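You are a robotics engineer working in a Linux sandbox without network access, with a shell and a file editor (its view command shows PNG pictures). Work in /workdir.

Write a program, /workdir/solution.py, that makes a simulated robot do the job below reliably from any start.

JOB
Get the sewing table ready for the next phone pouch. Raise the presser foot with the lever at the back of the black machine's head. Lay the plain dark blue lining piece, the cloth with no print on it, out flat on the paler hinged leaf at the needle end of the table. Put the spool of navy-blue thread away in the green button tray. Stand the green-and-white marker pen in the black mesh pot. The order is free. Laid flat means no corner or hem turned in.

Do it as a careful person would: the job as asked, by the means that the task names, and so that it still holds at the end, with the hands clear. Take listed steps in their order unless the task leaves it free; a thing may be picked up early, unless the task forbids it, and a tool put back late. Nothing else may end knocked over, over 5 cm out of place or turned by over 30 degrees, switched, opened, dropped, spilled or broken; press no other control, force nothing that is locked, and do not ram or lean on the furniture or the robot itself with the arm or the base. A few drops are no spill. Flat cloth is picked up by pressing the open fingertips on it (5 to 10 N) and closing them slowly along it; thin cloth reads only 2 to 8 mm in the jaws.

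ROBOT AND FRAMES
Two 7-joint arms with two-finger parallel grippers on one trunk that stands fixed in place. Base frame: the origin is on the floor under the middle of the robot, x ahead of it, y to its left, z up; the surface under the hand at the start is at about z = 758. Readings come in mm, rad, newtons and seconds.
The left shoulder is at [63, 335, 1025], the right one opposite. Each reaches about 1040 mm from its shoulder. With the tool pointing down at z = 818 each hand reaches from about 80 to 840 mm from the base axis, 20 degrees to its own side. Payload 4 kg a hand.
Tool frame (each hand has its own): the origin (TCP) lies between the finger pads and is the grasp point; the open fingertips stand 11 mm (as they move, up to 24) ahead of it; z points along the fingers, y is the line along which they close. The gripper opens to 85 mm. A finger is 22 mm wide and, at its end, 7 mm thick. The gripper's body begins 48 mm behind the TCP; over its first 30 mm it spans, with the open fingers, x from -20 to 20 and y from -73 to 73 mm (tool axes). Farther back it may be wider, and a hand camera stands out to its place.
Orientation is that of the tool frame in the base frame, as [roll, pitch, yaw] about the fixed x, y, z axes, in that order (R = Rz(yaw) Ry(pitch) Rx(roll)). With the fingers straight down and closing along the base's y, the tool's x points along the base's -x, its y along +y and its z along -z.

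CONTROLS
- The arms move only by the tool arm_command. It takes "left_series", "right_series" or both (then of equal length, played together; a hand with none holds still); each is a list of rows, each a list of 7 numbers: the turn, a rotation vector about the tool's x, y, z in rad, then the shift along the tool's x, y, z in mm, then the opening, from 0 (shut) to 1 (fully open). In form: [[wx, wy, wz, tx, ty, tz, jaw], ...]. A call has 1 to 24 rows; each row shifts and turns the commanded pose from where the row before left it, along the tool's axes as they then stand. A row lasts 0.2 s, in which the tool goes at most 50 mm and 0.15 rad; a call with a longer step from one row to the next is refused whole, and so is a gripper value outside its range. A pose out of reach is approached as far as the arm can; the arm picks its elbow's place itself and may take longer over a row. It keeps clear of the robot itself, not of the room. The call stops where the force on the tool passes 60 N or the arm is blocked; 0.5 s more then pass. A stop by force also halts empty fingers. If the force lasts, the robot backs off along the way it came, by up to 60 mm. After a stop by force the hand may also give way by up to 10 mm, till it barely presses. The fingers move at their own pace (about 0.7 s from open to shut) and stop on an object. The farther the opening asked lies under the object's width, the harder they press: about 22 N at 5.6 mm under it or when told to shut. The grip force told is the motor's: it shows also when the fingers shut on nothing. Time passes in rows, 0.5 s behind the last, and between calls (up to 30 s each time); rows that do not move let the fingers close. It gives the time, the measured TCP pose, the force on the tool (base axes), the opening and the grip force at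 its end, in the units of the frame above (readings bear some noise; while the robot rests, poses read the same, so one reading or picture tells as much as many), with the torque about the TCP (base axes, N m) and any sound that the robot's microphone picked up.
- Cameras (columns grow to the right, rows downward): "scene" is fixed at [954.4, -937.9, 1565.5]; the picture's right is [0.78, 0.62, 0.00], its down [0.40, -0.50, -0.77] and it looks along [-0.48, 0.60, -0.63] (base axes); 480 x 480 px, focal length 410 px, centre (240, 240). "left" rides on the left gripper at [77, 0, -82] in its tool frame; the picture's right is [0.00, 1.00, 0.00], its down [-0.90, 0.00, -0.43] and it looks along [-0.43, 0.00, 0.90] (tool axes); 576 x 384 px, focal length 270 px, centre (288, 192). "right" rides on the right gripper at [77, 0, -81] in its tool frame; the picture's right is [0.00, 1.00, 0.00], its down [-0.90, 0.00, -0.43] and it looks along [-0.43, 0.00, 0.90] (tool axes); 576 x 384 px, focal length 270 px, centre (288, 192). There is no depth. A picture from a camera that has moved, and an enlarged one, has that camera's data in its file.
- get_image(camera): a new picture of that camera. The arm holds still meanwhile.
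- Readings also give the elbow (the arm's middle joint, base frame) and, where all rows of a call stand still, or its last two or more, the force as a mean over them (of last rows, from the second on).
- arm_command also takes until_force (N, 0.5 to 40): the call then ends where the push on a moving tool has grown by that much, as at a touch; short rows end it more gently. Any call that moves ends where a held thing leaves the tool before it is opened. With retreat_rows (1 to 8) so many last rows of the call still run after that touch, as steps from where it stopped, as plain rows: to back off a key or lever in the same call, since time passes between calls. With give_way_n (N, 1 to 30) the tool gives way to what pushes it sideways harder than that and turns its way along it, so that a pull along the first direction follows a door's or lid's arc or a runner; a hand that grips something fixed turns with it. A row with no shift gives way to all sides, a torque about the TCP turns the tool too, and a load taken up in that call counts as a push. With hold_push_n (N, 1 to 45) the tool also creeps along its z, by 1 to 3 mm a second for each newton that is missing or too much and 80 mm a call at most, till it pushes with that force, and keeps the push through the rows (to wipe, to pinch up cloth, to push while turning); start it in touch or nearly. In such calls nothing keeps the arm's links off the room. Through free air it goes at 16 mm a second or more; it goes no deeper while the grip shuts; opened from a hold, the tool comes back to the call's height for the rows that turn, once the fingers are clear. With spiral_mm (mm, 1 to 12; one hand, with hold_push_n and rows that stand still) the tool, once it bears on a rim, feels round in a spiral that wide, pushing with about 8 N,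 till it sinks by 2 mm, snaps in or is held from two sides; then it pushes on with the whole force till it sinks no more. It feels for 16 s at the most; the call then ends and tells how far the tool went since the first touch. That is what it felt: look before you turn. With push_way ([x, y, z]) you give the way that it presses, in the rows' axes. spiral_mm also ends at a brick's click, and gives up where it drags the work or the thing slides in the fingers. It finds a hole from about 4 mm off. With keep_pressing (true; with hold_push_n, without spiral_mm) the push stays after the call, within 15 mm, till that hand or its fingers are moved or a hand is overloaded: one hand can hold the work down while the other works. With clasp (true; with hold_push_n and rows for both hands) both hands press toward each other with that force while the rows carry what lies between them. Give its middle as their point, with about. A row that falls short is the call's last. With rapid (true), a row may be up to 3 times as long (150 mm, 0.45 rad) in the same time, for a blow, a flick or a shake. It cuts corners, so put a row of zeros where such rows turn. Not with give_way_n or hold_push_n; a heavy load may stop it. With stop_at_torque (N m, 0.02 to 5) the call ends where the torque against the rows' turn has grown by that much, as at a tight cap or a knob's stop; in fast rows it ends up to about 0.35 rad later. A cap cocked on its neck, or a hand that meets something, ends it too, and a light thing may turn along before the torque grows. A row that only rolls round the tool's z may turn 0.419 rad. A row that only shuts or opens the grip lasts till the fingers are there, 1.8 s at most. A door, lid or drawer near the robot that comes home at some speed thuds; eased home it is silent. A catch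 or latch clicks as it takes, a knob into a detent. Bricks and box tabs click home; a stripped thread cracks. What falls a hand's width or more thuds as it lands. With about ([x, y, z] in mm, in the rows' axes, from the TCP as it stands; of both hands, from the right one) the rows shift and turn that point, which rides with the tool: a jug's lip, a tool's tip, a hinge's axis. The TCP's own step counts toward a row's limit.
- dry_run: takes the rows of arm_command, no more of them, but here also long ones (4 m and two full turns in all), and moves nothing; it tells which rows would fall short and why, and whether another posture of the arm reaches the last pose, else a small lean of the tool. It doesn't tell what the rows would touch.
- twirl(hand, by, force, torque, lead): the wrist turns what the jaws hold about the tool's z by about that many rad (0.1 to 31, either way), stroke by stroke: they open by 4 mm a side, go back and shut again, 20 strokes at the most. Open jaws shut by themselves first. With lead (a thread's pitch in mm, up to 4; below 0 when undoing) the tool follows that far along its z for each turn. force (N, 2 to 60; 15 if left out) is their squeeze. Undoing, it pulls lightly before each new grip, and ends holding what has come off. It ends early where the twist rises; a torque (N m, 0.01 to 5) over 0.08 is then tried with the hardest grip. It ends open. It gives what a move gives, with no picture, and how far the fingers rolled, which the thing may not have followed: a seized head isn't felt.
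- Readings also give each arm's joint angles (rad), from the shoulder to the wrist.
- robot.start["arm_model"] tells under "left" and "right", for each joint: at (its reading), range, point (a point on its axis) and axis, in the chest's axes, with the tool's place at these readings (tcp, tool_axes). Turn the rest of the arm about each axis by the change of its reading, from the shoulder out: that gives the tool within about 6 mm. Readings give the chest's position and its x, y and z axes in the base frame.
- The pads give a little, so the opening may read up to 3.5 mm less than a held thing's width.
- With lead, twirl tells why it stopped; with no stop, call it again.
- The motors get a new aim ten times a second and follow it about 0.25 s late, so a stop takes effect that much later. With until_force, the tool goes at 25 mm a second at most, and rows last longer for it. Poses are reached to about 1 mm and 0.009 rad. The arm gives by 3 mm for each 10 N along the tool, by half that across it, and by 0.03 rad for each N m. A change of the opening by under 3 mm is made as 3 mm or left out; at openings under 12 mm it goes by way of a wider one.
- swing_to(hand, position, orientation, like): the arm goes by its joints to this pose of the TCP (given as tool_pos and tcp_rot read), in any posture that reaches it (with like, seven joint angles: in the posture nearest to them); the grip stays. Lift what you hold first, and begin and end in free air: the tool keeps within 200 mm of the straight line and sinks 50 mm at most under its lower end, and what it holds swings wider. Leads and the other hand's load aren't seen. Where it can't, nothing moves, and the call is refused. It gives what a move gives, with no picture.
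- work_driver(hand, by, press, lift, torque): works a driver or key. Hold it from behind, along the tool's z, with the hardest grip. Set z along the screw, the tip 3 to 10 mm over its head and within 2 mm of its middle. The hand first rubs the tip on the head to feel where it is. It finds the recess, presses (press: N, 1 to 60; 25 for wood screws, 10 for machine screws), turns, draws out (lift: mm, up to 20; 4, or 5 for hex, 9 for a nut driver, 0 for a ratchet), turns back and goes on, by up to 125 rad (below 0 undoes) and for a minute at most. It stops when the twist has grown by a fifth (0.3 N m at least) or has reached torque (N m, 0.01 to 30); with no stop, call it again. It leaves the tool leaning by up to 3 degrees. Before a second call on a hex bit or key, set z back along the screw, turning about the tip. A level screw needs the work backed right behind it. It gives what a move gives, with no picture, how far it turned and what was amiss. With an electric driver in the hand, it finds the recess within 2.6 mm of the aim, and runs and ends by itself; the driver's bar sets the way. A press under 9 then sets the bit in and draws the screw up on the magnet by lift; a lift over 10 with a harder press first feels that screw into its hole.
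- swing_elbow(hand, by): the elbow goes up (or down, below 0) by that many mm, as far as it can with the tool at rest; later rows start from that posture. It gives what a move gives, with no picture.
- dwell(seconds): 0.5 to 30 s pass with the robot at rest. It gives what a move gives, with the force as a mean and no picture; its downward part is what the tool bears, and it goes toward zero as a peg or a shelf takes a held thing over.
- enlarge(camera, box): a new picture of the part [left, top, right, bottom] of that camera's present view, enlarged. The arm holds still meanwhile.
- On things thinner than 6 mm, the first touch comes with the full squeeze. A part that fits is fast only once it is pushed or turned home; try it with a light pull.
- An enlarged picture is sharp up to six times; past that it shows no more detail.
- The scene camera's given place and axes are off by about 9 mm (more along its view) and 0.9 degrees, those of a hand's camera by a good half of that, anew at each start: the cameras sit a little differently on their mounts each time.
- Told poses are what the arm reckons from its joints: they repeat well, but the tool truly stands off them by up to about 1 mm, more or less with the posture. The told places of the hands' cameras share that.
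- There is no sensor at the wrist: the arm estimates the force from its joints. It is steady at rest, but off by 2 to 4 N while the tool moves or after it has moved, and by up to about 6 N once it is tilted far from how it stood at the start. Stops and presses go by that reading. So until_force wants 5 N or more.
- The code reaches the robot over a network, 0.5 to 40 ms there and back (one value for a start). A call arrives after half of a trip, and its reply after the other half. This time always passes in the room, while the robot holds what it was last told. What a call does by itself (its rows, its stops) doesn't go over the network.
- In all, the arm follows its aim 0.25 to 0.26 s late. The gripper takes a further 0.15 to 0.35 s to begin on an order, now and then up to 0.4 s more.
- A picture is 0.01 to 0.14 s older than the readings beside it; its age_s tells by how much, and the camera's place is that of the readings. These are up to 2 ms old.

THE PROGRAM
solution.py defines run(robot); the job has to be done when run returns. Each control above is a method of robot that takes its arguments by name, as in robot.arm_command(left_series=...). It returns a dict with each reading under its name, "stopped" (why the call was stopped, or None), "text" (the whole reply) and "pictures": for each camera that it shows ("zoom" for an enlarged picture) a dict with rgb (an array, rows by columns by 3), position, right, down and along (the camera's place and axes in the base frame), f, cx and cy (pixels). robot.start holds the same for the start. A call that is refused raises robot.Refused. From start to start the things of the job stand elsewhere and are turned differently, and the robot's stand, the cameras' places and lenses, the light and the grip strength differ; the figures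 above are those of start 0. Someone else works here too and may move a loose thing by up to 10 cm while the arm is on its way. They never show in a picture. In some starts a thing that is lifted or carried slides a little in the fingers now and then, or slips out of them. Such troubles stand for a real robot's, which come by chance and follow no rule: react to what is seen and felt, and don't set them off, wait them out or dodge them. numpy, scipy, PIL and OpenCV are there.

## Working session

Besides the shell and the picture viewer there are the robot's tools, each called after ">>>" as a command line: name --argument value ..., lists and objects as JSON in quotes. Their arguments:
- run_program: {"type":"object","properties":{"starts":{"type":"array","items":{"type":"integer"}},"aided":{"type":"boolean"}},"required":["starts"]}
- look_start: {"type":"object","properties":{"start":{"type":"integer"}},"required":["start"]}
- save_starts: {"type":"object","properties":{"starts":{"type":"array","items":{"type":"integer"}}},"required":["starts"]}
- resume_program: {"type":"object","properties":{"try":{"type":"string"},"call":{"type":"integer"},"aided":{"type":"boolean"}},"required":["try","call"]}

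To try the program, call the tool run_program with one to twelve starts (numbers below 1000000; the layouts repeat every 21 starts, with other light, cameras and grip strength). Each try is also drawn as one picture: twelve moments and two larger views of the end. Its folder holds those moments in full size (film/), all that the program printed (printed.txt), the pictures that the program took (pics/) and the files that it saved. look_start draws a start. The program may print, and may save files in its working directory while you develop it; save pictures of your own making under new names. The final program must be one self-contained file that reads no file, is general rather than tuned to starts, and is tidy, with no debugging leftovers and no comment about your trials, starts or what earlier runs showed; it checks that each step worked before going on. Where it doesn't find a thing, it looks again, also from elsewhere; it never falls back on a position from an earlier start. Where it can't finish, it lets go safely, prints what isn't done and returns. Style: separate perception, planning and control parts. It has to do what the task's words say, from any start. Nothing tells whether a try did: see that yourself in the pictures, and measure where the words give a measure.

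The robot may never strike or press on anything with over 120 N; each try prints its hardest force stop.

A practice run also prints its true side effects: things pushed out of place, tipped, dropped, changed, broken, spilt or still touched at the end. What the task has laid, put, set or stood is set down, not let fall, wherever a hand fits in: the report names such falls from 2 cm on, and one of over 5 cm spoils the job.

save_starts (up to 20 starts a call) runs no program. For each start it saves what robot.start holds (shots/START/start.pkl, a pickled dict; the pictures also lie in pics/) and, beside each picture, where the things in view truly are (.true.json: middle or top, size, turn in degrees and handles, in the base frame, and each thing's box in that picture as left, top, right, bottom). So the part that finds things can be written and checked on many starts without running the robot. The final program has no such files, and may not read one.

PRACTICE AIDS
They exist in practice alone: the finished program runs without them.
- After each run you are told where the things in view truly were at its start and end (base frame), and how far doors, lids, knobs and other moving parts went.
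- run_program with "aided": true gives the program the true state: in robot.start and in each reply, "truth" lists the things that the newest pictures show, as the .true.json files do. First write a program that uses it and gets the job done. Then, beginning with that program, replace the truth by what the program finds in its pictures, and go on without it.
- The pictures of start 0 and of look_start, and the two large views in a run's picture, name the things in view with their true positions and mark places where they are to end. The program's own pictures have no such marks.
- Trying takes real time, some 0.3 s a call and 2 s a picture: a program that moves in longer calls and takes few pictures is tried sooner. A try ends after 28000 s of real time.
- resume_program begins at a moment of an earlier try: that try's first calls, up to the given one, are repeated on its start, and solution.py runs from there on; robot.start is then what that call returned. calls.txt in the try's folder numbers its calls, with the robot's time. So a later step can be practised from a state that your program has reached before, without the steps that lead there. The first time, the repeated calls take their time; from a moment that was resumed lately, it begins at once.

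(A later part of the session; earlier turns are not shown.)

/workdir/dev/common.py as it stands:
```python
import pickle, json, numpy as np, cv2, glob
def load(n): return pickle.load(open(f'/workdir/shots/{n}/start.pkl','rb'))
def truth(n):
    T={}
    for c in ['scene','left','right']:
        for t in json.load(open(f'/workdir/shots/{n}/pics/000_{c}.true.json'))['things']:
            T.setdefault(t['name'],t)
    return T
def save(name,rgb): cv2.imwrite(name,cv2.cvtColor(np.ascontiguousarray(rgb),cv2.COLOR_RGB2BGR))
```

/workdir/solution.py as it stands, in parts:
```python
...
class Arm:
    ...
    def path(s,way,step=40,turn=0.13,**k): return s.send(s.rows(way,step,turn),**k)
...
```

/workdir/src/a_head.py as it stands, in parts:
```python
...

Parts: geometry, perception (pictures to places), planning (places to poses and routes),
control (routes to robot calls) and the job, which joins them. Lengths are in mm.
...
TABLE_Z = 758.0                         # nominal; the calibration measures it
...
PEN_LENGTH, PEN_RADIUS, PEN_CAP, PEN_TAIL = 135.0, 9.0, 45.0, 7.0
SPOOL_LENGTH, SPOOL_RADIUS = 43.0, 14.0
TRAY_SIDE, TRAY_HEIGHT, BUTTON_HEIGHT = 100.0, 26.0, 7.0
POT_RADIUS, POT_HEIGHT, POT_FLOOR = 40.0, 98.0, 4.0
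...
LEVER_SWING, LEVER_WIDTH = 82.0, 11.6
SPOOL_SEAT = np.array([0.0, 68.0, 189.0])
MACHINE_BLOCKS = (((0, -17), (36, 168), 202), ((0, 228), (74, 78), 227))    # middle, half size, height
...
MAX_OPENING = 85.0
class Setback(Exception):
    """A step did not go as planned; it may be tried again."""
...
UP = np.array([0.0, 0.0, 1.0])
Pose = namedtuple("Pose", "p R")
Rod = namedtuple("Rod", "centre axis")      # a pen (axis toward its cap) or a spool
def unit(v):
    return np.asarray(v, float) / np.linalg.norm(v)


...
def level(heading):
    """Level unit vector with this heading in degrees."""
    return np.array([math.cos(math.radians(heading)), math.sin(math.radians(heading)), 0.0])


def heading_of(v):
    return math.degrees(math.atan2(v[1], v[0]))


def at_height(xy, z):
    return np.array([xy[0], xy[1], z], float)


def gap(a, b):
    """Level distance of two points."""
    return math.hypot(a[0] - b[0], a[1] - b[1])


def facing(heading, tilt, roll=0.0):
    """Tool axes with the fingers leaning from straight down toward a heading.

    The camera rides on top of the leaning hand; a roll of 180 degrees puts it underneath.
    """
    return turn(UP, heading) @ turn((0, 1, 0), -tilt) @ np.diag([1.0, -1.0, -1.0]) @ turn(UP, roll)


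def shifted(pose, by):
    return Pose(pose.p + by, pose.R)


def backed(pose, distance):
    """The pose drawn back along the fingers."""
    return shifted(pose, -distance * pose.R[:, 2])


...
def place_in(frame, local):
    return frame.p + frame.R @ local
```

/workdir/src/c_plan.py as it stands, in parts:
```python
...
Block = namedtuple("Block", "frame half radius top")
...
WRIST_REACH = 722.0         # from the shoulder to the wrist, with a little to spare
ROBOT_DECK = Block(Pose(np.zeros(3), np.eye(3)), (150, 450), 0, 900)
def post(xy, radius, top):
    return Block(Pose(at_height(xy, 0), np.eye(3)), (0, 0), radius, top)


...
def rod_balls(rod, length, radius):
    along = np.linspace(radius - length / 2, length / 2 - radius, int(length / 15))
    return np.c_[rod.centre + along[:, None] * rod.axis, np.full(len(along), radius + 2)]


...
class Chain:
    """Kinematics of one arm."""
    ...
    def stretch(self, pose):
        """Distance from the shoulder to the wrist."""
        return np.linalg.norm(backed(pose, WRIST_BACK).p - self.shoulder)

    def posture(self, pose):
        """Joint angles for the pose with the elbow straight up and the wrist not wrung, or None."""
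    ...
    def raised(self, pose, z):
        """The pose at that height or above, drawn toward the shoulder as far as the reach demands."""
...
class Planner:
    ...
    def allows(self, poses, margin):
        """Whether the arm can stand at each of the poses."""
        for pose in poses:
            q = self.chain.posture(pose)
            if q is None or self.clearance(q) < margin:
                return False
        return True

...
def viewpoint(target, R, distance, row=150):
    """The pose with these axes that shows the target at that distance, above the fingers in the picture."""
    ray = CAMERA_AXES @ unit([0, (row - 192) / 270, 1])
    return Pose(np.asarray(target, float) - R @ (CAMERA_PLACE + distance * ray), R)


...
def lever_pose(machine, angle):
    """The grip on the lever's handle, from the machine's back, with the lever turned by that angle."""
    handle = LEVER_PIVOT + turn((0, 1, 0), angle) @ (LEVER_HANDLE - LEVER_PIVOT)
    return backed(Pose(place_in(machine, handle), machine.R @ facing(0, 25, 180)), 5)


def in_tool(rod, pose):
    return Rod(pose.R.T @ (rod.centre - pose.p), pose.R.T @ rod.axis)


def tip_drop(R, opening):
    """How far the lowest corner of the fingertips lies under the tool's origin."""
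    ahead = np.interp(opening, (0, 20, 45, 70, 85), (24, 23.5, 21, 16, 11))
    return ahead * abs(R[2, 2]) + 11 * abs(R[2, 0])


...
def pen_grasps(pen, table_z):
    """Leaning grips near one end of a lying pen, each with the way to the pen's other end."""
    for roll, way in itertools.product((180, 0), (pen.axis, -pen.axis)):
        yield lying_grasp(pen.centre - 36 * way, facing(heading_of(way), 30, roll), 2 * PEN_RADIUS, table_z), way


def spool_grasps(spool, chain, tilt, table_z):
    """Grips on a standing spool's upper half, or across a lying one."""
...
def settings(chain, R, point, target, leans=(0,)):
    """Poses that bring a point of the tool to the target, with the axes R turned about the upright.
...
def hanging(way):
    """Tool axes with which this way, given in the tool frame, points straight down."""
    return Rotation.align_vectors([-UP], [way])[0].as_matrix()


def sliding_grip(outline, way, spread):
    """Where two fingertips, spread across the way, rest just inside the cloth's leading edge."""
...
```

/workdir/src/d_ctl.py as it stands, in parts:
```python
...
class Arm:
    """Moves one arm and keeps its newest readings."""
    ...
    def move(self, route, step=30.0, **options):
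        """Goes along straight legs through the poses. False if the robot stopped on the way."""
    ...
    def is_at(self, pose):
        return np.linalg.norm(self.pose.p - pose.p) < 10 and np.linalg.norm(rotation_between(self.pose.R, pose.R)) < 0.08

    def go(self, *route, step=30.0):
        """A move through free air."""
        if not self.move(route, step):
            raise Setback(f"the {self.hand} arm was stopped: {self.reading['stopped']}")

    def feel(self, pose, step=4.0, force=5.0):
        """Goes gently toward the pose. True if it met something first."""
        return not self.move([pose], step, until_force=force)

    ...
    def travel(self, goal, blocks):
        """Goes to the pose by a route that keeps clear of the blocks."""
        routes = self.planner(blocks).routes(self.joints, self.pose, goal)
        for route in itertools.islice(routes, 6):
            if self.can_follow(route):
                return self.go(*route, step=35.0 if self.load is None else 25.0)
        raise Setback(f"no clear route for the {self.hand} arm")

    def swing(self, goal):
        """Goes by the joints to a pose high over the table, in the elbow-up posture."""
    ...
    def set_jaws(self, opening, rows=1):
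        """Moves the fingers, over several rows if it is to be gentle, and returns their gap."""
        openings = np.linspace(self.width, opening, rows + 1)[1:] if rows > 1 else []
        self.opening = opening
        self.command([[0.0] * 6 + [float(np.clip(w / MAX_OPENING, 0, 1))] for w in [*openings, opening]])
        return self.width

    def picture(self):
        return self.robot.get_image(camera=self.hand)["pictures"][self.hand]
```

```bash
cd /workdir; cat > src/e_job.py <<'E'
# ======================================================================================
# The job
# ======================================================================================

# Survey pictures: the point looked at (x, y), then heading, tilt and roll of the hand.
SURVEY = {
    "right": (((680, -540), (-15, 30, 0)), ((780, -250), (10, 35, 0)), ((480, -200), (30, 40, 0)),
              ((470, -250), (-90, 0, 0)), ((510, -450), (0, 5, 0))),
    "left": (((470, 0), (-90, 0, 0)), ((500, 0), (-30, 5, 0)), ((470, -30), (-40, 40, 0)),
             ((780, 60), (-20, 35, 0))),
}
PARKED = {"left": Pose(np.array([380.0, 450.0, 1150.0]), facing(20, 10)),
          "right": Pose(np.array([380.0, -620.0, 1150.0]), facing(-35, 10))}
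HIGH = 1090.0               # a hand above this height is well clear of all that stands on the table
FINDERS = {"pen": find_pen, "spool": find_spool, "tray": find_tray, "pot": find_pot, "lining": find_lining}


class Job:
    def __init__(self, robot):
        self.robot = robot
        self.arms = {hand: Arm(robot, hand) for hand in ("left", "right")}
        self.mounts = {hand: np.zeros(7) for hand in self.arms}
        self.table_z = TABLE_Z
        self.machine = None
        self.leaf = None
        self.seen = {}      # the newest sighting of each loose thing

    # ---- looking ------------------------------------------------------------------------

    def view(self, arm):
        return View(arm.picture(), arm.width, self.mounts[arm.hand], self.table_z)

    def survey(self):
        """Looks over the table from above, calibrates the hand cameras and finds everything."""
        shots = [(hand, self.robot.start["pictures"][hand]) for hand in self.arms]
        for hand in ("right", "left"):
            arm = self.arms[hand]
            self.park(self.other(arm))
            for xy, attitude in SURVEY[hand]:
                arm.swing(arm.chain.raised(viewpoint(at_height(xy, TABLE_Z), facing(*attitude), 460), HIGH))
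                shots.append((hand, arm.picture()))
        self.mounts, self.table_z = calibrate(shots)
        views = [View(picture, MAX_OPENING, self.mounts[hand], self.table_z) for hand, picture in shots]
        self.machine = find_machine(views)
        self.leaf = find_leaf(views, self.machine)
        for name in FINDERS:
            for view in views[::-1]:
                if self.spot(name, view):
                    break

    def spot(self, name, view, near=None):
        """Looks for a thing in one picture, near a place or anywhere. True if it is there."""
        found = FINDERS[name](view, self.machine, near)
        if found is not None:
            self.seen[name] = found
        return found is not None

    def inspect(self, name):
        """Takes a fresh look at a thing, where it was last seen or else all over the table."""
        if name in self.seen:
            place = self.seen[name].centre
            for view in itertools.islice(self.views_of(place), 2):
                if self.spot(name, view, place):
                    return self.seen[name]
        raise Setback(f"the {name} is not to be found")

    def views_of(self, place):
        """Pictures of a place from several sides."""
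        for side in (0, 45, -45):
            for arm in self.by_nearness(place):
                heading = heading_of(place - arm.chain.shoulder) + side
                pose = arm.chain.raised(viewpoint(at_height(place, self.table_z), facing(heading, 35), 330), 0)
                if arm.load is None and arm.planner(self.blocks()).allows([pose], 25):
                    self.bring(arm, pose)
                    yield self.view(arm)
                    break

    # ---- moving -------------------------------------------------------------------------

    def other(self, arm):
        return self.arms["left" if arm.hand == "right" else "right"]

    def by_nearness(self, place):
        return sorted(self.arms.values(), key=lambda arm: gap(arm.chain.shoulder, place))

    def blocks(self, *left_out):
        """What the arms have to keep clear of."""
        z, frame = self.table_z, self.machine
        blocks = {"deck": ROBOT_DECK, "table": post((0, 0), 3000, z)}
        for i, (middle, half, height) in enumerate(MACHINE_BLOCKS):
            blocks[i] = Block(Pose(place_in(frame, at_height(middle, 0)), frame.R), half, 0, z + height)
        blocks["spool"] = post(place_in(frame, SPOOL_SEAT), SPOOL_RADIUS, z + SPOOL_SEAT[2] + SPOOL_LENGTH)
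        if "pot" in self.seen:
            blocks["pot"] = post(self.seen["pot"].centre, POT_RADIUS, z + POT_HEIGHT)
            if self.lies_in("pen", "pot"):
                blocks["pen"] = post(self.seen["pot"].centre, POT_RADIUS + 10, z + POT_FLOOR + PEN_LENGTH)
        if "tray" in self.seen:
            blocks["tray"] = post(self.seen["tray"].centre, 0.65 * TRAY_SIDE, z + BUTTON_HEIGHT + SPOOL_LENGTH)
        return [block for name, block in blocks.items() if name not in left_out]

    def park(self, arm):
        if arm.is_at(PARKED[arm.hand]):
            return
        if arm.pose.p[2] < HIGH - 10:
            arm.travel(PARKED[arm.hand], self.blocks())
        else:
            arm.swing(PARKED[arm.hand])

    def bring(self, arm, pose):
        """Brings an arm to a pose, with the other one out of its way."""
        self.park(self.other(arm))
        arm.travel(pose, self.blocks())

    def lies_in(self, name, holder):
        return name in self.seen and holder in self.seen and gap(self.seen[name].centre, self.seen[holder].centre) < 40

    # ---- the presser foot ---------------------------------------------------------------

    def raise_foot(self):
        arm = self.arms["left"]
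        for angle in (0, 28, 56, LEVER_SWING):
            if self.pinch_lever(arm, angle):
                arm.go(*[lever_pose(self.machine, a) for a in np.linspace(angle, LEVER_SWING, 13)[1:]], step=8)
                arm.set_jaws(26, rows=3)
                stays_up = abs(arm.set_jaws(0, rows=4) - LEVER_WIDTH) < 5
                self.withdraw(arm, 40, 60)
                if not stays_up:
                    raise Setback("the lever did not stay up")
                return
            self.withdraw(arm, 40, 60)
        raise Setback("the lever was not between the fingers")

    def pinch_lever(self, arm, angle):
        grip = lever_pose(self.machine, angle)
        arm.set_jaws(40)
        self.bring(arm, backed(grip, 60))
        if arm.feel(grip, force=8):
            return False
        return abs(arm.set_jaws(0, rows=5) - LEVER_WIDTH) < 5

    def withdraw(self, arm, opening, distance):
        """Lets go and draws the hand back along its fingers."""
        arm.set_jaws(opening, rows=4)
        arm.load = None
        arm.go(backed(arm.pose, distance), step=12)

    # ---- picking up ---------------------------------------------------------------------

    def close_in(self, name, choose, opening, height):
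        """Hovers over the chosen grip till the thing is seen there where it was expected."""
        for _ in range(5):
            before = self.seen[name]
            arm, grip, *rest = choose(before)
            arm.set_jaws(opening)
            self.bring(arm, shifted(grip, height * UP))
            if not self.spot(name, self.view(arm), before.centre):
                self.inspect(name)
                continue
            now = self.seen[name]
            if gap(now.centre, before.centre) < 8 and abs(now.axis @ before.axis) > 0.99:
                return (arm, shifted(grip, at_height(now.centre - before.centre, 0)), *rest)
        raise Setback(f"the {name} could not be pinned down")

    def pick(self, arm, grip, widths, on_table):
        """Goes down to the grip, closes the fingers and lifts."""
        arm.go(shifted(grip, 25 * UP), step=15)
        if on_table:
            open_drop, shut_drop = (tip_drop(grip.R, w) for w in (arm.opening, widths[0]))
            arm.feel(shifted(grip, -12 * UP), step=3)
            free = arm.pose.p[2] < grip.p[2] + 3
            arm.go(shifted(arm.pose, (3 + shut_drop - open_drop) * UP))
        else:
            free = not arm.feel(grip, force=7)
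        if not free or not widths[0] < arm.set_jaws(0, rows=6) < widths[1]:
            arm.set_jaws(widths[1] + 15, rows=3)
            arm.go(shifted(arm.pose, 70 * UP), step=15)
            raise Setback("the grip missed")
        taken = arm.pose
        arm.go(shifted(taken, 60 * UP), step=8)
        return taken

    # ---- the spool ----------------------------------------------------------------------

    def choose_spool_grip(self, spool):
        """An arm and a grip with which the spool can also be set down in the tray."""
        tray = self.seen["tray"].centre
        for spare, tilt, arm in itertools.product((50, 0), (30, 38, 45, 52, 20, 58), self.by_nearness(tray)):
            planner = arm.planner(self.blocks("spool", "table"), 46)
            grips = spool_grasps(spool, arm.chain, tilt, self.table_z)
            grip = next((g for g in grips if planner.allows([g, shifted(g, 60 * UP)], 4)), None)
            if grip is not None:
                setting = self.tray_setting(arm, grip.R, in_tool(spool, grip), (0,))
                if setting is not None and arm.chain.stretch(setting) < WRIST_REACH - spare:
                    return arm, grip
        raise Setback("no grip fits both the spool and the tray")

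    def tray_setting(self, arm, R, held, leans):
        half_height = SPOOL_LENGTH / 2 if abs((R @ held.axis)[2]) > 0.7 else SPOOL_RADIUS
        target = at_height(self.seen["tray"].centre, self.table_z + BUTTON_HEIGHT + half_height)
        planner = arm.planner(self.blocks("tray", "table"), 42)
        poses = settings(arm.chain, R, held.centre, target, leans)
        return next((p for p in poses if planner.allows([p, shifted(p, 60 * UP)], 15)), None)

    def put_spool_away(self):
        arm, grip = self.close_in("spool", self.choose_spool_grip, 46, 60)
        spool = self.seen["spool"]
        taken = self.pick(arm, grip, (20, 33), on_table=abs(spool.axis[2]) < 0.7)
        held = in_tool(spool, taken)
        arm.load = rod_balls(held, SPOOL_LENGTH, SPOOL_RADIUS)
        self.set_down(arm, "tray", lambda: self.tray_setting(arm, taken.R, held, (0, 8, -8, 16, -16, 25)), 60, 25)
        arm.set_jaws(40, rows=5)
        arm.load = None
        arm.go(shifted(arm.pose, 70 * UP), step=12)
        self.inspect("spool")
        if not self.lies_in("spool", "tray"):
            raise Setback("the spool is not in the tray")

    def set_down(self, arm, holder, setting_for, height, short):
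        """Carries the load over the holder and lowers it till it touches the holder's floor."""
        for _ in range(6):
            before, setting = self.seen[holder].centre, setting_for()
            if setting is None:
                raise Setback(f"the {holder} is out of reach")
            over = shifted(setting, height * UP)
            self.bring(arm, shifted(over, -short * level(heading_of(setting.R[:, 2]))))
            if not self.spot(holder, self.view(arm), before):
                raise Setback(f"the {holder} is not in view")
            if gap(self.seen[holder].centre, before) > 10:
                continue
            setting = shifted(setting, at_height(self.seen[holder].centre - before, 0))
            over = shifted(setting, height * UP)
            arm.go(over, step=15)
            self.view(arm)
            touched = arm.feel(shifted(setting, -15 * UP))
            self.view(arm)
            if touched and arm.pose.p[2] < setting.p[2] + 12:
                return
            arm.go(over, step=15)
        raise Setback(f"the floor of the {holder} was not reached")

    # ---- the pen ------------------------------------------------------------------------

    def choose_pen_grip(self, pen):
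        """An arm and a grip with which the pen can also be stood in the pot."""
        for arm in self.by_nearness((pen.centre + self.seen["pot"].centre) / 2):
            planner = arm.planner(self.blocks("table"), 45)
            for grip, way in pen_grasps(pen, self.table_z):
                if planner.allows([grip, shifted(grip, 80 * UP)], 10):
                    if self.pot_setting(arm, in_tool(Rod(pen.centre, way), grip)) is not None:
                        return arm, grip, way
        raise Setback("no grip fits both the pen and the pot")

    def pot_setting(self, arm, held):
        depth = (POT_HEIGHT - POT_FLOOR) / 2
        target = at_height(self.seen["pot"].centre, self.table_z + POT_FLOOR + depth)
        point = held.centre + (PEN_LENGTH / 2 - depth) * held.axis
        planner = arm.planner(self.blocks("pot", "pen", "table"), 36)
        poses = settings(arm.chain, hanging(held.axis), point, target, (0, -10, 10, -18))
        return next((p for p in poses if planner.allows([p, shifted(p, 125 * UP)], 20)), None)

    def stand_pen(self):
        arm, grip, way = self.close_in("pen", self.choose_pen_grip, 45, 80)
        taken = self.pick(arm, grip, (12, 23), on_table=True)
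        held = in_tool(Rod(self.seen["pen"].centre, way), taken)
        arm.load = rod_balls(held, PEN_LENGTH, PEN_RADIUS)
        self.view(arm)
        self.set_down(arm, "pot", lambda: self.pot_setting(arm, held), 125, 80)
        self.withdraw(arm, 35, 80)
        self.view(arm)
        self.inspect("pen")
        if not self.lies_in("pen", "pot"):
            raise Setback("the pen is not in the pot")

    # ---- the lining ---------------------------------------------------------------------

    def choose_slide(self, lining):
        """An arm, the pose in which its fingertips press on the lining, and the shift to the leaf."""
        shift = at_height(self.leaf.p - lining.centre, 0)
        spot = at_height(sliding_grip(lining.outline, unit(shift), 70), self.table_z)
        for tilt, arm, side in itertools.product((25, 35, 15, 45), self.by_nearness(spot), (0, 180, 30, -30)):
            R = facing(heading_of(-shift) + side, tilt)
            press = Pose(spot - R[:, 2] * 16 + R[:, 0] * 11, R)
            course = [press, shifted(press, 80 * UP), shifted(press, shift / 2), shifted(press, shift)]
            if arm.planner(self.blocks("table"), 70).allows(course, 10):
                return arm, press, shift
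        raise Setback("the lining cannot be reached")

    def lay_lining(self):
        arm, press, _ = self.close_in("lining", self.choose_slide, 70, 80)
        shift = at_height(self.leaf.p - self.seen["lining"].centre, 0)
        arm.go(shifted(press, 20 * UP), step=15)
        if not arm.feel(shifted(press, -12 * UP), step=3):
            raise Setback("the fingertips did not meet the lining")
        arm.move([shifted(arm.pose, shift)], step=8, hold_push_n=5, push_way=(arm.pose.R.T @ -UP).tolist())
        arm.go(shifted(arm.pose, 70 * UP), step=10)
        if gap(self.inspect("lining").centre, self.leaf.p) > 30:
            raise Setback("the lining is not on the leaf")


def run(robot):
    job = Job(robot)
    job.survey()
    for step in (job.raise_foot, job.put_spool_away, job.stand_pen, job.lay_lining):
        try:
            step()
        except Setback as setback:
            print(step.__name__, setback)
            for arm in job.arms.values():
                job.view(arm)
                arm.load = None
    for arm in job.arms.values():
        job.park(arm)
E
cat > dev/stub.py <<'E'
Place = namedtuple("Place","centre")
Cloth = namedtuple("Cloth","centre axis outline")
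class View:
    def __init__(s,*a): pass
def calibrate(shots): return {'left':np.zeros(7),'right':np.zeros(7)},758.
def find_machine(v): return Pose(np.array([*(np.array(TRUE['table leaf top']['top'][:2])+[-30,550]),758.]),np.eye(3))
def find_leaf(v,m): return Pose(np.array(TRUE['table leaf top']['top']),np.eye(3))
def find_pen(v,m,near=None):
    t=TRUE['marker pen'];return Rod(np.array(t['centre']),level(t['yaw']) if t['foot_top_z'][1]-t['foot_top_z'][0]<30 else UP)
def find_spool(v,m,near=None):
    t=TRUE['navy thread spool'];return Rod(np.array(t['centre']),UP if t['tilt']<45 or t['tilt']>135 else level(t['yaw']))
def find_tray(v,m,near=None): return Place(np.array(TRUE['button tray']['centre']))
def find_pot(v,m,near=None): return Place(np.array(TRUE['pen pot']['centre']))
def find_lining(v,m,near=None):
    t=TRUE['quilted lining piece'];return Cloth(np.array(t['centre']),UP,np.array(t['own_corners'])[:,:2])
E
cat > dev/spy.py <<'E'

import pickle, sys, traceback, time
TRUE={}
SHORT={'marker pen':'pen','navy thread spool':'spool','button tray':'tray','pen pot':'pot','quilted lining piece':'cloth'}
class Spy:
    def __init__(s,robot):
        s.r=robot;s.start=robot.start;s.Refused=robot.Refused;s.log=open('log.txt','w');s.n=0;s.pics=[];s.last=robot.start;s.old={};s.note(robot.start)
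        s.state=[]
    def note(s,rep):
        out=''
        for t in rep.get('truth',[]) or []:
            TRUE[t['name']]=t
            if t['name'] in SHORT:
                v=(tuple(int(x) for x in t['centre']),t.get('tilt'),t.get('yaw'))
                o=s.old.get(t['name'])
                if o is None or np.abs(np.subtract(o[0],v[0])).max()>1 or abs((o[1] or 0)-(v[1] or 0))>2: out+=f" |{SHORT[t['name']]} {v}";s.old[t['name']]=v
        return out
    def __getattr__(s,name):
        f=getattr(s.r,name)
        def g(**k):
            s.n+=1
            fr=sys._getframe(1);st=[]
            while fr:
                if fr.f_code.co_name not in('command','move','run','_run','<module>','g','<genexpr>'): st.append(fr.f_code.co_name)
                if fr.f_code.co_name=='_run' or fr.f_code.co_name=='run': break
                fr=fr.f_back
            tag='/'.join(st[::-1])
            try: rep=f(**k)
            except Exception as e:
                print(s.n,name,tag,'REFUSED',e,file=s.log,flush=True);raise
            ch=s.note(rep)
            h='left' if ('left_series' in k or k.get('hand')=='left' or k.get('camera')=='left') else 'right'
            if 'clock' in rep and h+'_tool_pos' in rep:
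                s.last=rep;r=lambda key,d=0:np.round(rep[h+'_'+key],d).tolist()
                snd=[l for l in rep['text'].split('\n') if 'sound' in l.lower() or 'heard' in l.lower()]
                print(s.n,tag,h[0],'t%.0f'%rep['clock'],[int(x) for x in r('tool_pos')],'F',[int(x) for x in r('wrist_force')],'w',r('width',1),'q',r('joint angles',1),(rep['stopped'] or '')[:90],*snd,ch,file=s.log,flush=True)
                s.state.append((s.n,h,rep[h+'_tool_pos'],rep[h+'_tcp_rot'],rep[h+'_width'],{k:dict(v) for k,v in TRUE.items() if k in SHORT}))
            elif name=='dry_run':
                if 'fall short' in rep['text']: print(s.n,tag,rep['text'][:300],file=s.log,flush=True)
            else:
                print(s.n,tag,name,ch,file=s.log,flush=True)
                if name=='get_image': s.pics.append(dict(n=s.n,hand=h,tag=tag,width=s.last[h+'_width'],truth={k:dict(v) for k,v in TRUE.items()}))
            return rep
        return g
_run=run
def run(robot):
    global print
    s=Spy(robot);t=time.process_time()
    try: _run(s)
    except Exception: print(traceback.format_exc()[-900:])
    print('cpu',time.process_time()-t,file=s.log,flush=True)
    pickle.dump(dict(pics=s.pics,state=s.state,start={k:v for k,v in robot.start.items() if k!='pictures'}),open('meta.pkl','wb'))
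E
cat > dev/build.sh <<'E'
#!/bin/bash
cd /workdir
case $1 in
 stub) cat src/a_head.py dev/stub.py src/c_plan.py src/d_ctl.py src/e_job.py dev/spy.py > solution.py;;
 spy) cat src/a_head.py src/b_see.py src/c_plan.py src/d_ctl.py src/e_job.py dev/spy.py > solution.py;;
 final) cat src/a_head.py src/b_see.py src/c_plan.py src/d_ctl.py src/e_job.py > solution.py;;
esac
python3 -c "import solution"
E
chmod +x dev/build.sh; dev/build.sh stub; python3 - <<'E'
import sys,time; sys.path.insert(0,'/workdir/dev'); sys.path.insert(0,'/workdir')
from common import *
from solution import *
np.set_printoptions(precision=2,suppress=True)
s=load(0)
for h in SURVEY:
    c=Chain(s,h)
    for xy,a in SURVEY[h]:
        p=c.raised(viewpoint(at_height(xy,758),facing(*a),460),HIGH);t=time.time();print(h,p.p,c.posture(p),round(time.time()-t,3))
    print(c.posture(PARKED[h]))
E
```

```text
right [ 552.36 -505.8  1096.98] [-0.38  0.15  0.    1.66 -0.08  0.81  0.16] 0.001
right [ 621.27 -277.99 1090.  ] [ 0.05  0.21  0.    1.66 -0.11  0.66  0.19] 0.0
right [ 316.32 -294.5  1090.  ] [-0.66 -0.5   0.    2.29 -0.71  1.16  1.41] 0.001
right [ 470.   -305.05 1117.64] [ 0.06  0.23  0.    1.36 -0.    1.55 -1.63] 0.001
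right [ 533.5  -450.   1121.07] [-0.27  0.36  0.    1.18 -0.02  1.52  0.27] 0.001
[-0.76  0.15  0.    1.37 -0.03  1.44  0.15]
left [ 470.    -55.05 1117.64] [ 0.75  0.65  0.    0.7  -0.    1.79  0.82] 0.001
left [ 520.35  -11.75 1121.07] [ 0.64  0.6   0.    0.79  0.01  1.67 -0.12] 0.001
left [ 325.22   91.48 1090.  ] [ 0.77 -0.34  0.    2.22  0.08  0.57 -0.12] 0.001
left [ 628.54  115.13 1090.  ] [ 0.36  0.31  0.    1.53  0.01  0.69 -0.02] 0.0
[-0.36 -0.06  0.    1.6  -0.    1.43  0.02]
```

>>> run_program --starts '[0,12]' --aided true

```text
start 0: the program ran to its end; ended at 190 s after 91 calls; force stops 0; side effects: none; picture: runs/009_start0/film.png
truly, at the start (base frame, mm): presser foot lever middle [399.0, -147.0, 839.0], turned to -0.0 degrees (shut 0.0, open 80.0); quilted lining piece middle [788.0, -528.0, 759.0], its own corners [[884.0, -609.0, 758.0], [892.0, -461.0, 758.0], [694.0, -450.0, 759.0], [687.0, -598.0, 759.0]], 100% lying open; table leaf top top [480.0, -550.0, 758.0], turned 90.0 degrees; navy thread spool middle [450.0, 68.0, 968.0], turned 90.0 degrees; button tray middle [689.0, 69.0, 771.0], turned 161.0 degrees; marker pen middle [430.0, -320.0, 767.0], turned 90.0 degrees; pen pot middle [755.0, -168.0, 807.0], turned -149.0 degrees; winder spindle middle [462.0, 108.0, 950.0], turned to 0.0 degrees (shut 0.0, open 360.0); bobbin winder lever middle [419.0, 112.0, 954.0], turned to 0.0 degrees (shut 0.0, open 50.0); foot pressure screw middle [433.0, -146.0, 956.0], turned to 0.0 degrees (shut -180.0, open 180.0); hand wheel middle [450.0, 169.0, 903.0], turned to -0.0 degrees (shut 0.0, open 360.0); hand crank middle [450.0, 248.0, 956.0], turned to -0.0 degrees (shut 0.0, open 360.0); thread take-up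 lever middle [450.0, -163.0, 920.0], slid to -0.0 (shut -35.0, open 12.0); needle bar middle [446.0, -149.0, 865.0], slid to 7.7 (shut -3.0, open 29.0); thread tension dial middle [431.0, -172.0, 861.0], turned to 0.0 degrees (shut -120.0, open 120.0); presser foot middle [434.0, -150.0, 816.0], slid to -0.0 (shut 0.0, open 10.0)
truly, at the end (base frame, mm): presser foot lever middle [380.0, -147.0, 882.0], turned to 80.0 degrees (shut 0.0, open 80.0); quilted lining piece middle [480.0, -550.0, 759.0], its own corners [[575.0, -631.0, 758.0], [584.0, -483.0, 758.0], [386.0, -471.0, 759.0], [378.0, -619.0, 759.0]], 100% lying open; table leaf top top [480.0, -550.0, 758.0], turned 90.0 degrees; navy thread spool middle [689.0, 69.0, 787.0], turned 132.0 degrees; button tray middle [689.0, 69.0, 771.0], turned 161.0 degrees; marker pen middle [753.0, -171.0, 830.0], turned 34.0 degrees; pen pot middle [755.0, -168.0, 807.0], turned -149.0 degrees; hand crank middle [450.0, 248.0, 956.0], turned to -0.0 degrees (shut 0.0, open 360.0); hand wheel middle [450.0, 169.0, 903.0], turned to -0.0 degrees (shut 0.0, open 360.0); white thread spool middle [372.0, 544.0, 779.0], turned 90.0 degrees; bobbin winder lever middle [419.0, 112.0, 954.0], turned to 0.0 degrees (shut 0.0, open 50.0); black thread spool middle [329.0, 574.0, 779.0], turned 90.0 degrees; winder spindle middle [462.0, 108.0, 950.0], turned to 0.0 degrees (shut 0.0, open 360.0); stray button middle [495.0, 450.0, 760.0], turned 100.0 degrees; pencil middle [495.0, 550.0, 762.0], turned 93.0 degrees; yellow thread spool middle [356.0, 642.0, 779.0], turned 90.0 degrees
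truly, parts that move: presser foot lever turns from 0 (shut) to 80 (open) degrees: -0 at the start, -0 to 80 on the way, 80 at the end; winder spindle turns from 0 (shut) to 360 (open) degrees: 0 at the start, 0 to 0 on the way, 0 at the end; bobbin winder lever turns from 0 (shut) to 50 (open) degrees: 0 at the start, 0 to 0 on the way, 0 at the end; foot pressure screw turns from -180 (shut) to 180 (open) degrees: 0 at the start, 0 to 0 on the way, 0 at the end; hand wheel turns from 0 (shut) to 360 (open) degrees: -0 at the start, -0 to -0 on the way, -0 at the end; hand crank turns from 0 (shut) to 360 (open) degrees: -0 at the start, -0 to -0 on the way, -0 at the end; thread take-up lever slides from -35 (shut) to 12 (open) mm: -0 at the start, -0 to -0 on the way, -0 at the end; needle bar slides from -3 (shut) to 29 (open) mm: 7.7 at the start, 7.7 to 7.7 on the way, 7.7 at the end

start 12: the program ran to its end; ended at 189 s after 94 calls; force stops 0; side effects: none; picture: runs/009_start12/film.png
truly, at the start (base frame, mm): presser foot lever middle [449.0, -197.0, 839.0], turned to -0.0 degrees (shut 0.0, open 80.0); quilted lining piece middle [838.0, -578.0, 759.0], its own corners [[934.0, -659.0, 758.0], [942.0, -511.0, 758.0], [744.0, -500.0, 759.0], [737.0, -648.0, 759.0]], 100% lying open; table leaf top top [530.0, -600.0, 758.0], turned 90.0 degrees; navy thread spool middle [500.0, 18.0, 968.0], turned 90.0 degrees; button tray middle [725.0, -241.0, 771.0], turned 86.0 degrees; marker pen middle [480.0, -370.0, 767.0], turned 90.0 degrees; pen pot middle [850.0, -347.0, 807.0], turned 174.0 degrees; bobbin winder lever middle [469.0, 62.0, 954.0], turned to 0.0 degrees (shut 0.0, open 50.0); foot pressure screw middle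 [483.0, -196.0, 956.0], turned to 0.0 degrees (shut -180.0, open 180.0); winder spindle middle [512.0, 58.0, 950.0], turned to 0.0 degrees (shut 0.0, open 360.0); thread take-up lever middle [500.0, -213.0, 920.0], slid to -0.0 (shut -35.0, open 12.0); hand wheel middle [500.0, 119.0, 903.0], turned to -0.0 degrees (shut 0.0, open 360.0); needle bar middle [496.0, -199.0, 865.0], slid to 7.7 (shut -3.0, open 29.0); hand crank middle [500.0, 198.0, 956.0], turned to -0.0 degrees (shut 0.0, open 360.0); thread tension dial middle [481.0, -222.0, 861.0], turned to 0.0 degrees (shut -120.0, open 120.0); presser foot middle [484.0, -200.0, 816.0], slid to -0.0 (shut 0.0, open 10.0)
truly, at the end (base frame, mm): presser foot lever middle [430.0, -197.0, 882.0], turned to 80.0 degrees (shut 0.0, open 80.0); quilted lining piece middle [530.0, -599.0, 759.0], its own corners [[626.0, -680.0, 758.0], [634.0, -532.0, 758.0], [437.0, -521.0, 759.0], [429.0, -669.0, 759.0]], 100% lying open; table leaf top top [530.0, -600.0, 758.0], turned 90.0 degrees; navy thread spool middle [725.0, -242.0, 787.0], turned 59.0 degrees; button tray middle [725.0, -241.0, 771.0], turned 86.0 degrees; marker pen middle [848.0, -346.0, 830.0], turned -11.0 degrees; pen pot middle [850.0, -347.0, 807.0], turned 174.0 degrees; hand crank middle [500.0, 198.0, 956.0], turned to -0.0 degrees (shut 0.0, open 360.0); hand wheel middle [500.0, 119.0, 903.0], turned to -0.0 degrees (shut 0.0, open 360.0); table leaf middle [529.0, -551.0, 749.0], turned to -0.0 degrees (shut 0.0, open 119.0); cloth snippet middle [381.0, 250.0, 760.0], its own corners [[386.0, 241.0, 758.0], [383.0, 263.0, 758.0], [375.0, 264.0, 760.0], [376.0, 238.0, 762.0]], 100% lying open; bobbin winder lever middle [469.0, 62.0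, 954.0], turned to 0.0 degrees (shut 0.0, open 50.0)
truly, parts that move: presser foot lever turns from 0 (shut) to 80 (open) degrees: -0 at the start, -0 to 80 on the way, 80 at the end; bobbin winder lever turns from 0 (shut) to 50 (open) degrees: 0 at the start, 0 to 0 on the way, 0 at the end; foot pressure screw turns from -180 (shut) to 180 (open) degrees: 0 at the start, 0 to 0 on the way, 0 at the end; winder spindle turns from 0 (shut) to 360 (open) degrees: 0 at the start, 0 to 0 on the way, 0 at the end; thread take-up lever slides from -35 (shut) to 12 (open) mm: -0 at the start, -0 to -0 on the way, -0 at the end; hand wheel turns from 0 (shut) to 360 (open) degrees: -0 at the start, -0 to -0 on the way, -0 at the end; needle bar slides from -3 (shut) to 29 (open) mm: 7.7 at the start, 7.7 to 7.7 on the way, 7.7 at the end; hand crank turns from 0 (shut) to 360 (open) degrees: -0 at the start, -0 to -0 on the way, -0 at the end
```

```bash
cd /workdir; sed -E 's/ q \[[^]]*\]//; s/stopped in row ([0-9]+)[^|]*/STOP /; s/put_spool_away/sp/; s/raise_foot/lv/' runs/009_start12/log.txt | cut -c1-130 | sed -n '22,100p' | grep -v get_image
```

```text
23 lv/pinch_lever/bring/travel/go l t61 [444, -158, 1089] F [-2, 1, 0] w 40.3  
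24 lv/pinch_lever/bring/travel/go l t63 [418, -198, 882] F [-1, 0, 0] w 40.3  
25 lv/pinch_lever/feel l t67 [444, -196, 828] F [-3, 0, 0] w 40.3  
26 lv/pinch_lever/set_jaws l t69 [443, -198, 828] F [-2, -2, -1] w 11.6  
27 lv/go l t72 [410, -198, 886] F [-2, -7, -5] w 11.6  
28 lv/set_jaws l t74 [410, -198, 886] F [-2, -2, 0] w 26.4  
29 lv/set_jaws l t76 [410, -198, 886] F [-2, -1, 1] w 11.6  
30 lv/withdraw/set_jaws l t78 [410, -198, 886] F [-2, -2, 0] w 40.3  
31 lv/withdraw/go l t80 [387, -195, 944] F [-2, 0, 0] w 40.3  
32 sp/close_in/set_jaws r t81 [380, -620, 1150] F [0, -2, -1] w 46.1  
34 sp/close_in/bring/park/travel/go l t86 [500, 277, 1114] F [-1, 1, 0] w 40.3  
35 sp/close_in/bring/park/travel/go l t89 [380, 449, 1150] F [-1, 0, -1] w 40.3  
37 sp/close_in/bring/travel/go r t94 [499, 14, 1042] F [-1, -1, 0] w 46.4  
39 sp/pick/go r t96 [497, 16, 1008] F [-1, 0, 2] w 46.4  
40 sp/pick/feel r t98 [498, 15, 983] F [0, 0, 0] w 46.1  
41 sp/pick/set_jaws r t101 [498, 15, 983] F [-1, 0, 0] w 27.3  
42 sp/pick/go r t104 [497, 15, 1044] F [-1, -1, 0] w 27.3   |spool ((500, 18, 1029), 0, 90.0)
44 sp/set_down/bring/travel/go r t109 [697, -246, 884] F [-1, 0, -1] w 27.3   |spool ((700, -246, 869), 0, 58.0)
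45 sp/set_down/bring/travel/go r t109 [696, -246, 862] F [-2, 0, 0] w 27.3   |spool ((700, -245, 847), 0, 59.0)
47 sp/set_down/go r t110 [721, -242, 861] F [-1, 0, 0] w 27.3   |spool ((725, -242, 846), 0, 58.0)
49 sp/set_down/feel r t115 [722, -243, 802] F [-2, 0, 0] w 27.3 STOP |spool ((726, -242, 787), 0, 58.0)
51 sp/set_jaws r t116 [721, -242, 801] F [-2, 1, 1] w 40.3  
52 sp/go r t118 [721, -243, 872] F [-1, 1, -2] w 40.3  
54 sp/inspect/views_of/bring/travel/go r t122 [407, -57, 960] F [-1, 0, 1] w 40.3  
56 stand_pen/close_in/set_jaws r t123 [407, -57, 960] F [-1, 1, 1] w 45.5  
58 stand_pen/close_in/bring/travel/go r t128 [480, -417, 1010] F [0, 0, 1] w 45.5  
59 stand_pen/close_in/bring/travel/go r t130 [480, -417, 865] F [-1, -1, 1] w 45.5  
61 stand_pen/pick/go r t131 [480, -417, 811] F [-1, 0, 2] w 45.5  
62 stand_pen/pick/feel r t134 [480, -418, 783] F [-2, 0, 2] w 45.5 STOP 
63 stand_pen/pick/go r t135 [480, -418, 788] F [-3, 1, 1] w 45.5  
64 stand_pen/pick/set_jaws r t138 [480, -417, 788] F [-1, -1, 0] w 16.8  
65 stand_pen/pick/go r t140 [480, -417, 848] F [-1, 0, 0] w 16.8   |pen ((480, -369, 827), 0, 91.0)
68 stand_pen/set_down/bring/travel/go r t144 [749, -344, 1002] F [-1, 0, 0] w 16.8   |pen ((770, -344, 954), 90, -77.0)
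70 stand_pen/set_down/go r t146 [829, -347, 1001] F [-2, 0, -2] w 16.8   |pen ((850, -346, 953), 90, -104.0)
72 stand_pen/set_down/feel r t151 [829, -346, 912] F [-2, 1, -1] w 16.8   |pen ((850, -346, 865), 90, -105.0)
73 stand_pen/set_down/feel r t154 [830, -346, 877] F [-1, 0, 0] w 16.8 STOP |pen ((850, -346, 830), 90, -120.0)
75 stand_pen/withdraw/set_jaws r t157 [829, -346, 877] F [-3, 0, 0] w 34.8   |pen ((848, -346, 830), 91, -11.0)
76 stand_pen/withdraw/go r t159 [760, -345, 916] F [-2, 0, -1] w 34.8  
79 stand_pen/inspect/views_of/bring/travel/go r t162 [388, -448, 961] F [-1, 0, 0] w 34.8  
81 lay_lining/close_in/set_jaws r t163 [388, -448, 961] F [-1, 0, 0] w 69.9  
83 lay_lining/close_in/bring/travel/go r t167 [769, -585, 858] F [-2, 0, 0] w 69.9  
85 lay_lining/go r t168 [768, -586, 798] F [0, 0, 0] w 69.9  
86 lay_lining/feel r t171 [768, -585, 778] F [0, -1, 1] w 69.9 STOP 
87 lay_lining r t176 [596, -597, 778] F [1, 0, 4] w 70.5   |cloth ((666, -590, 759), None, None)
88 lay_lining r t180 [460, -606, 778] F [0, 1, 5] w 70.5   |cloth ((531, -600, 759), None, None)
89 lay_lining/go r t182 [459, -607, 846] F [-1, -1, -1] w 69.9  
91 lay_lining/inspect/views_of/bring/travel/go r t185 [722, -543, 961] F [-2, 0, 0] w 69.9  
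94 park/travel/go r t189 [381, -619, 1150] F [-1, -1, 0] w 69.9  
cpu 0.7629220299999999
```

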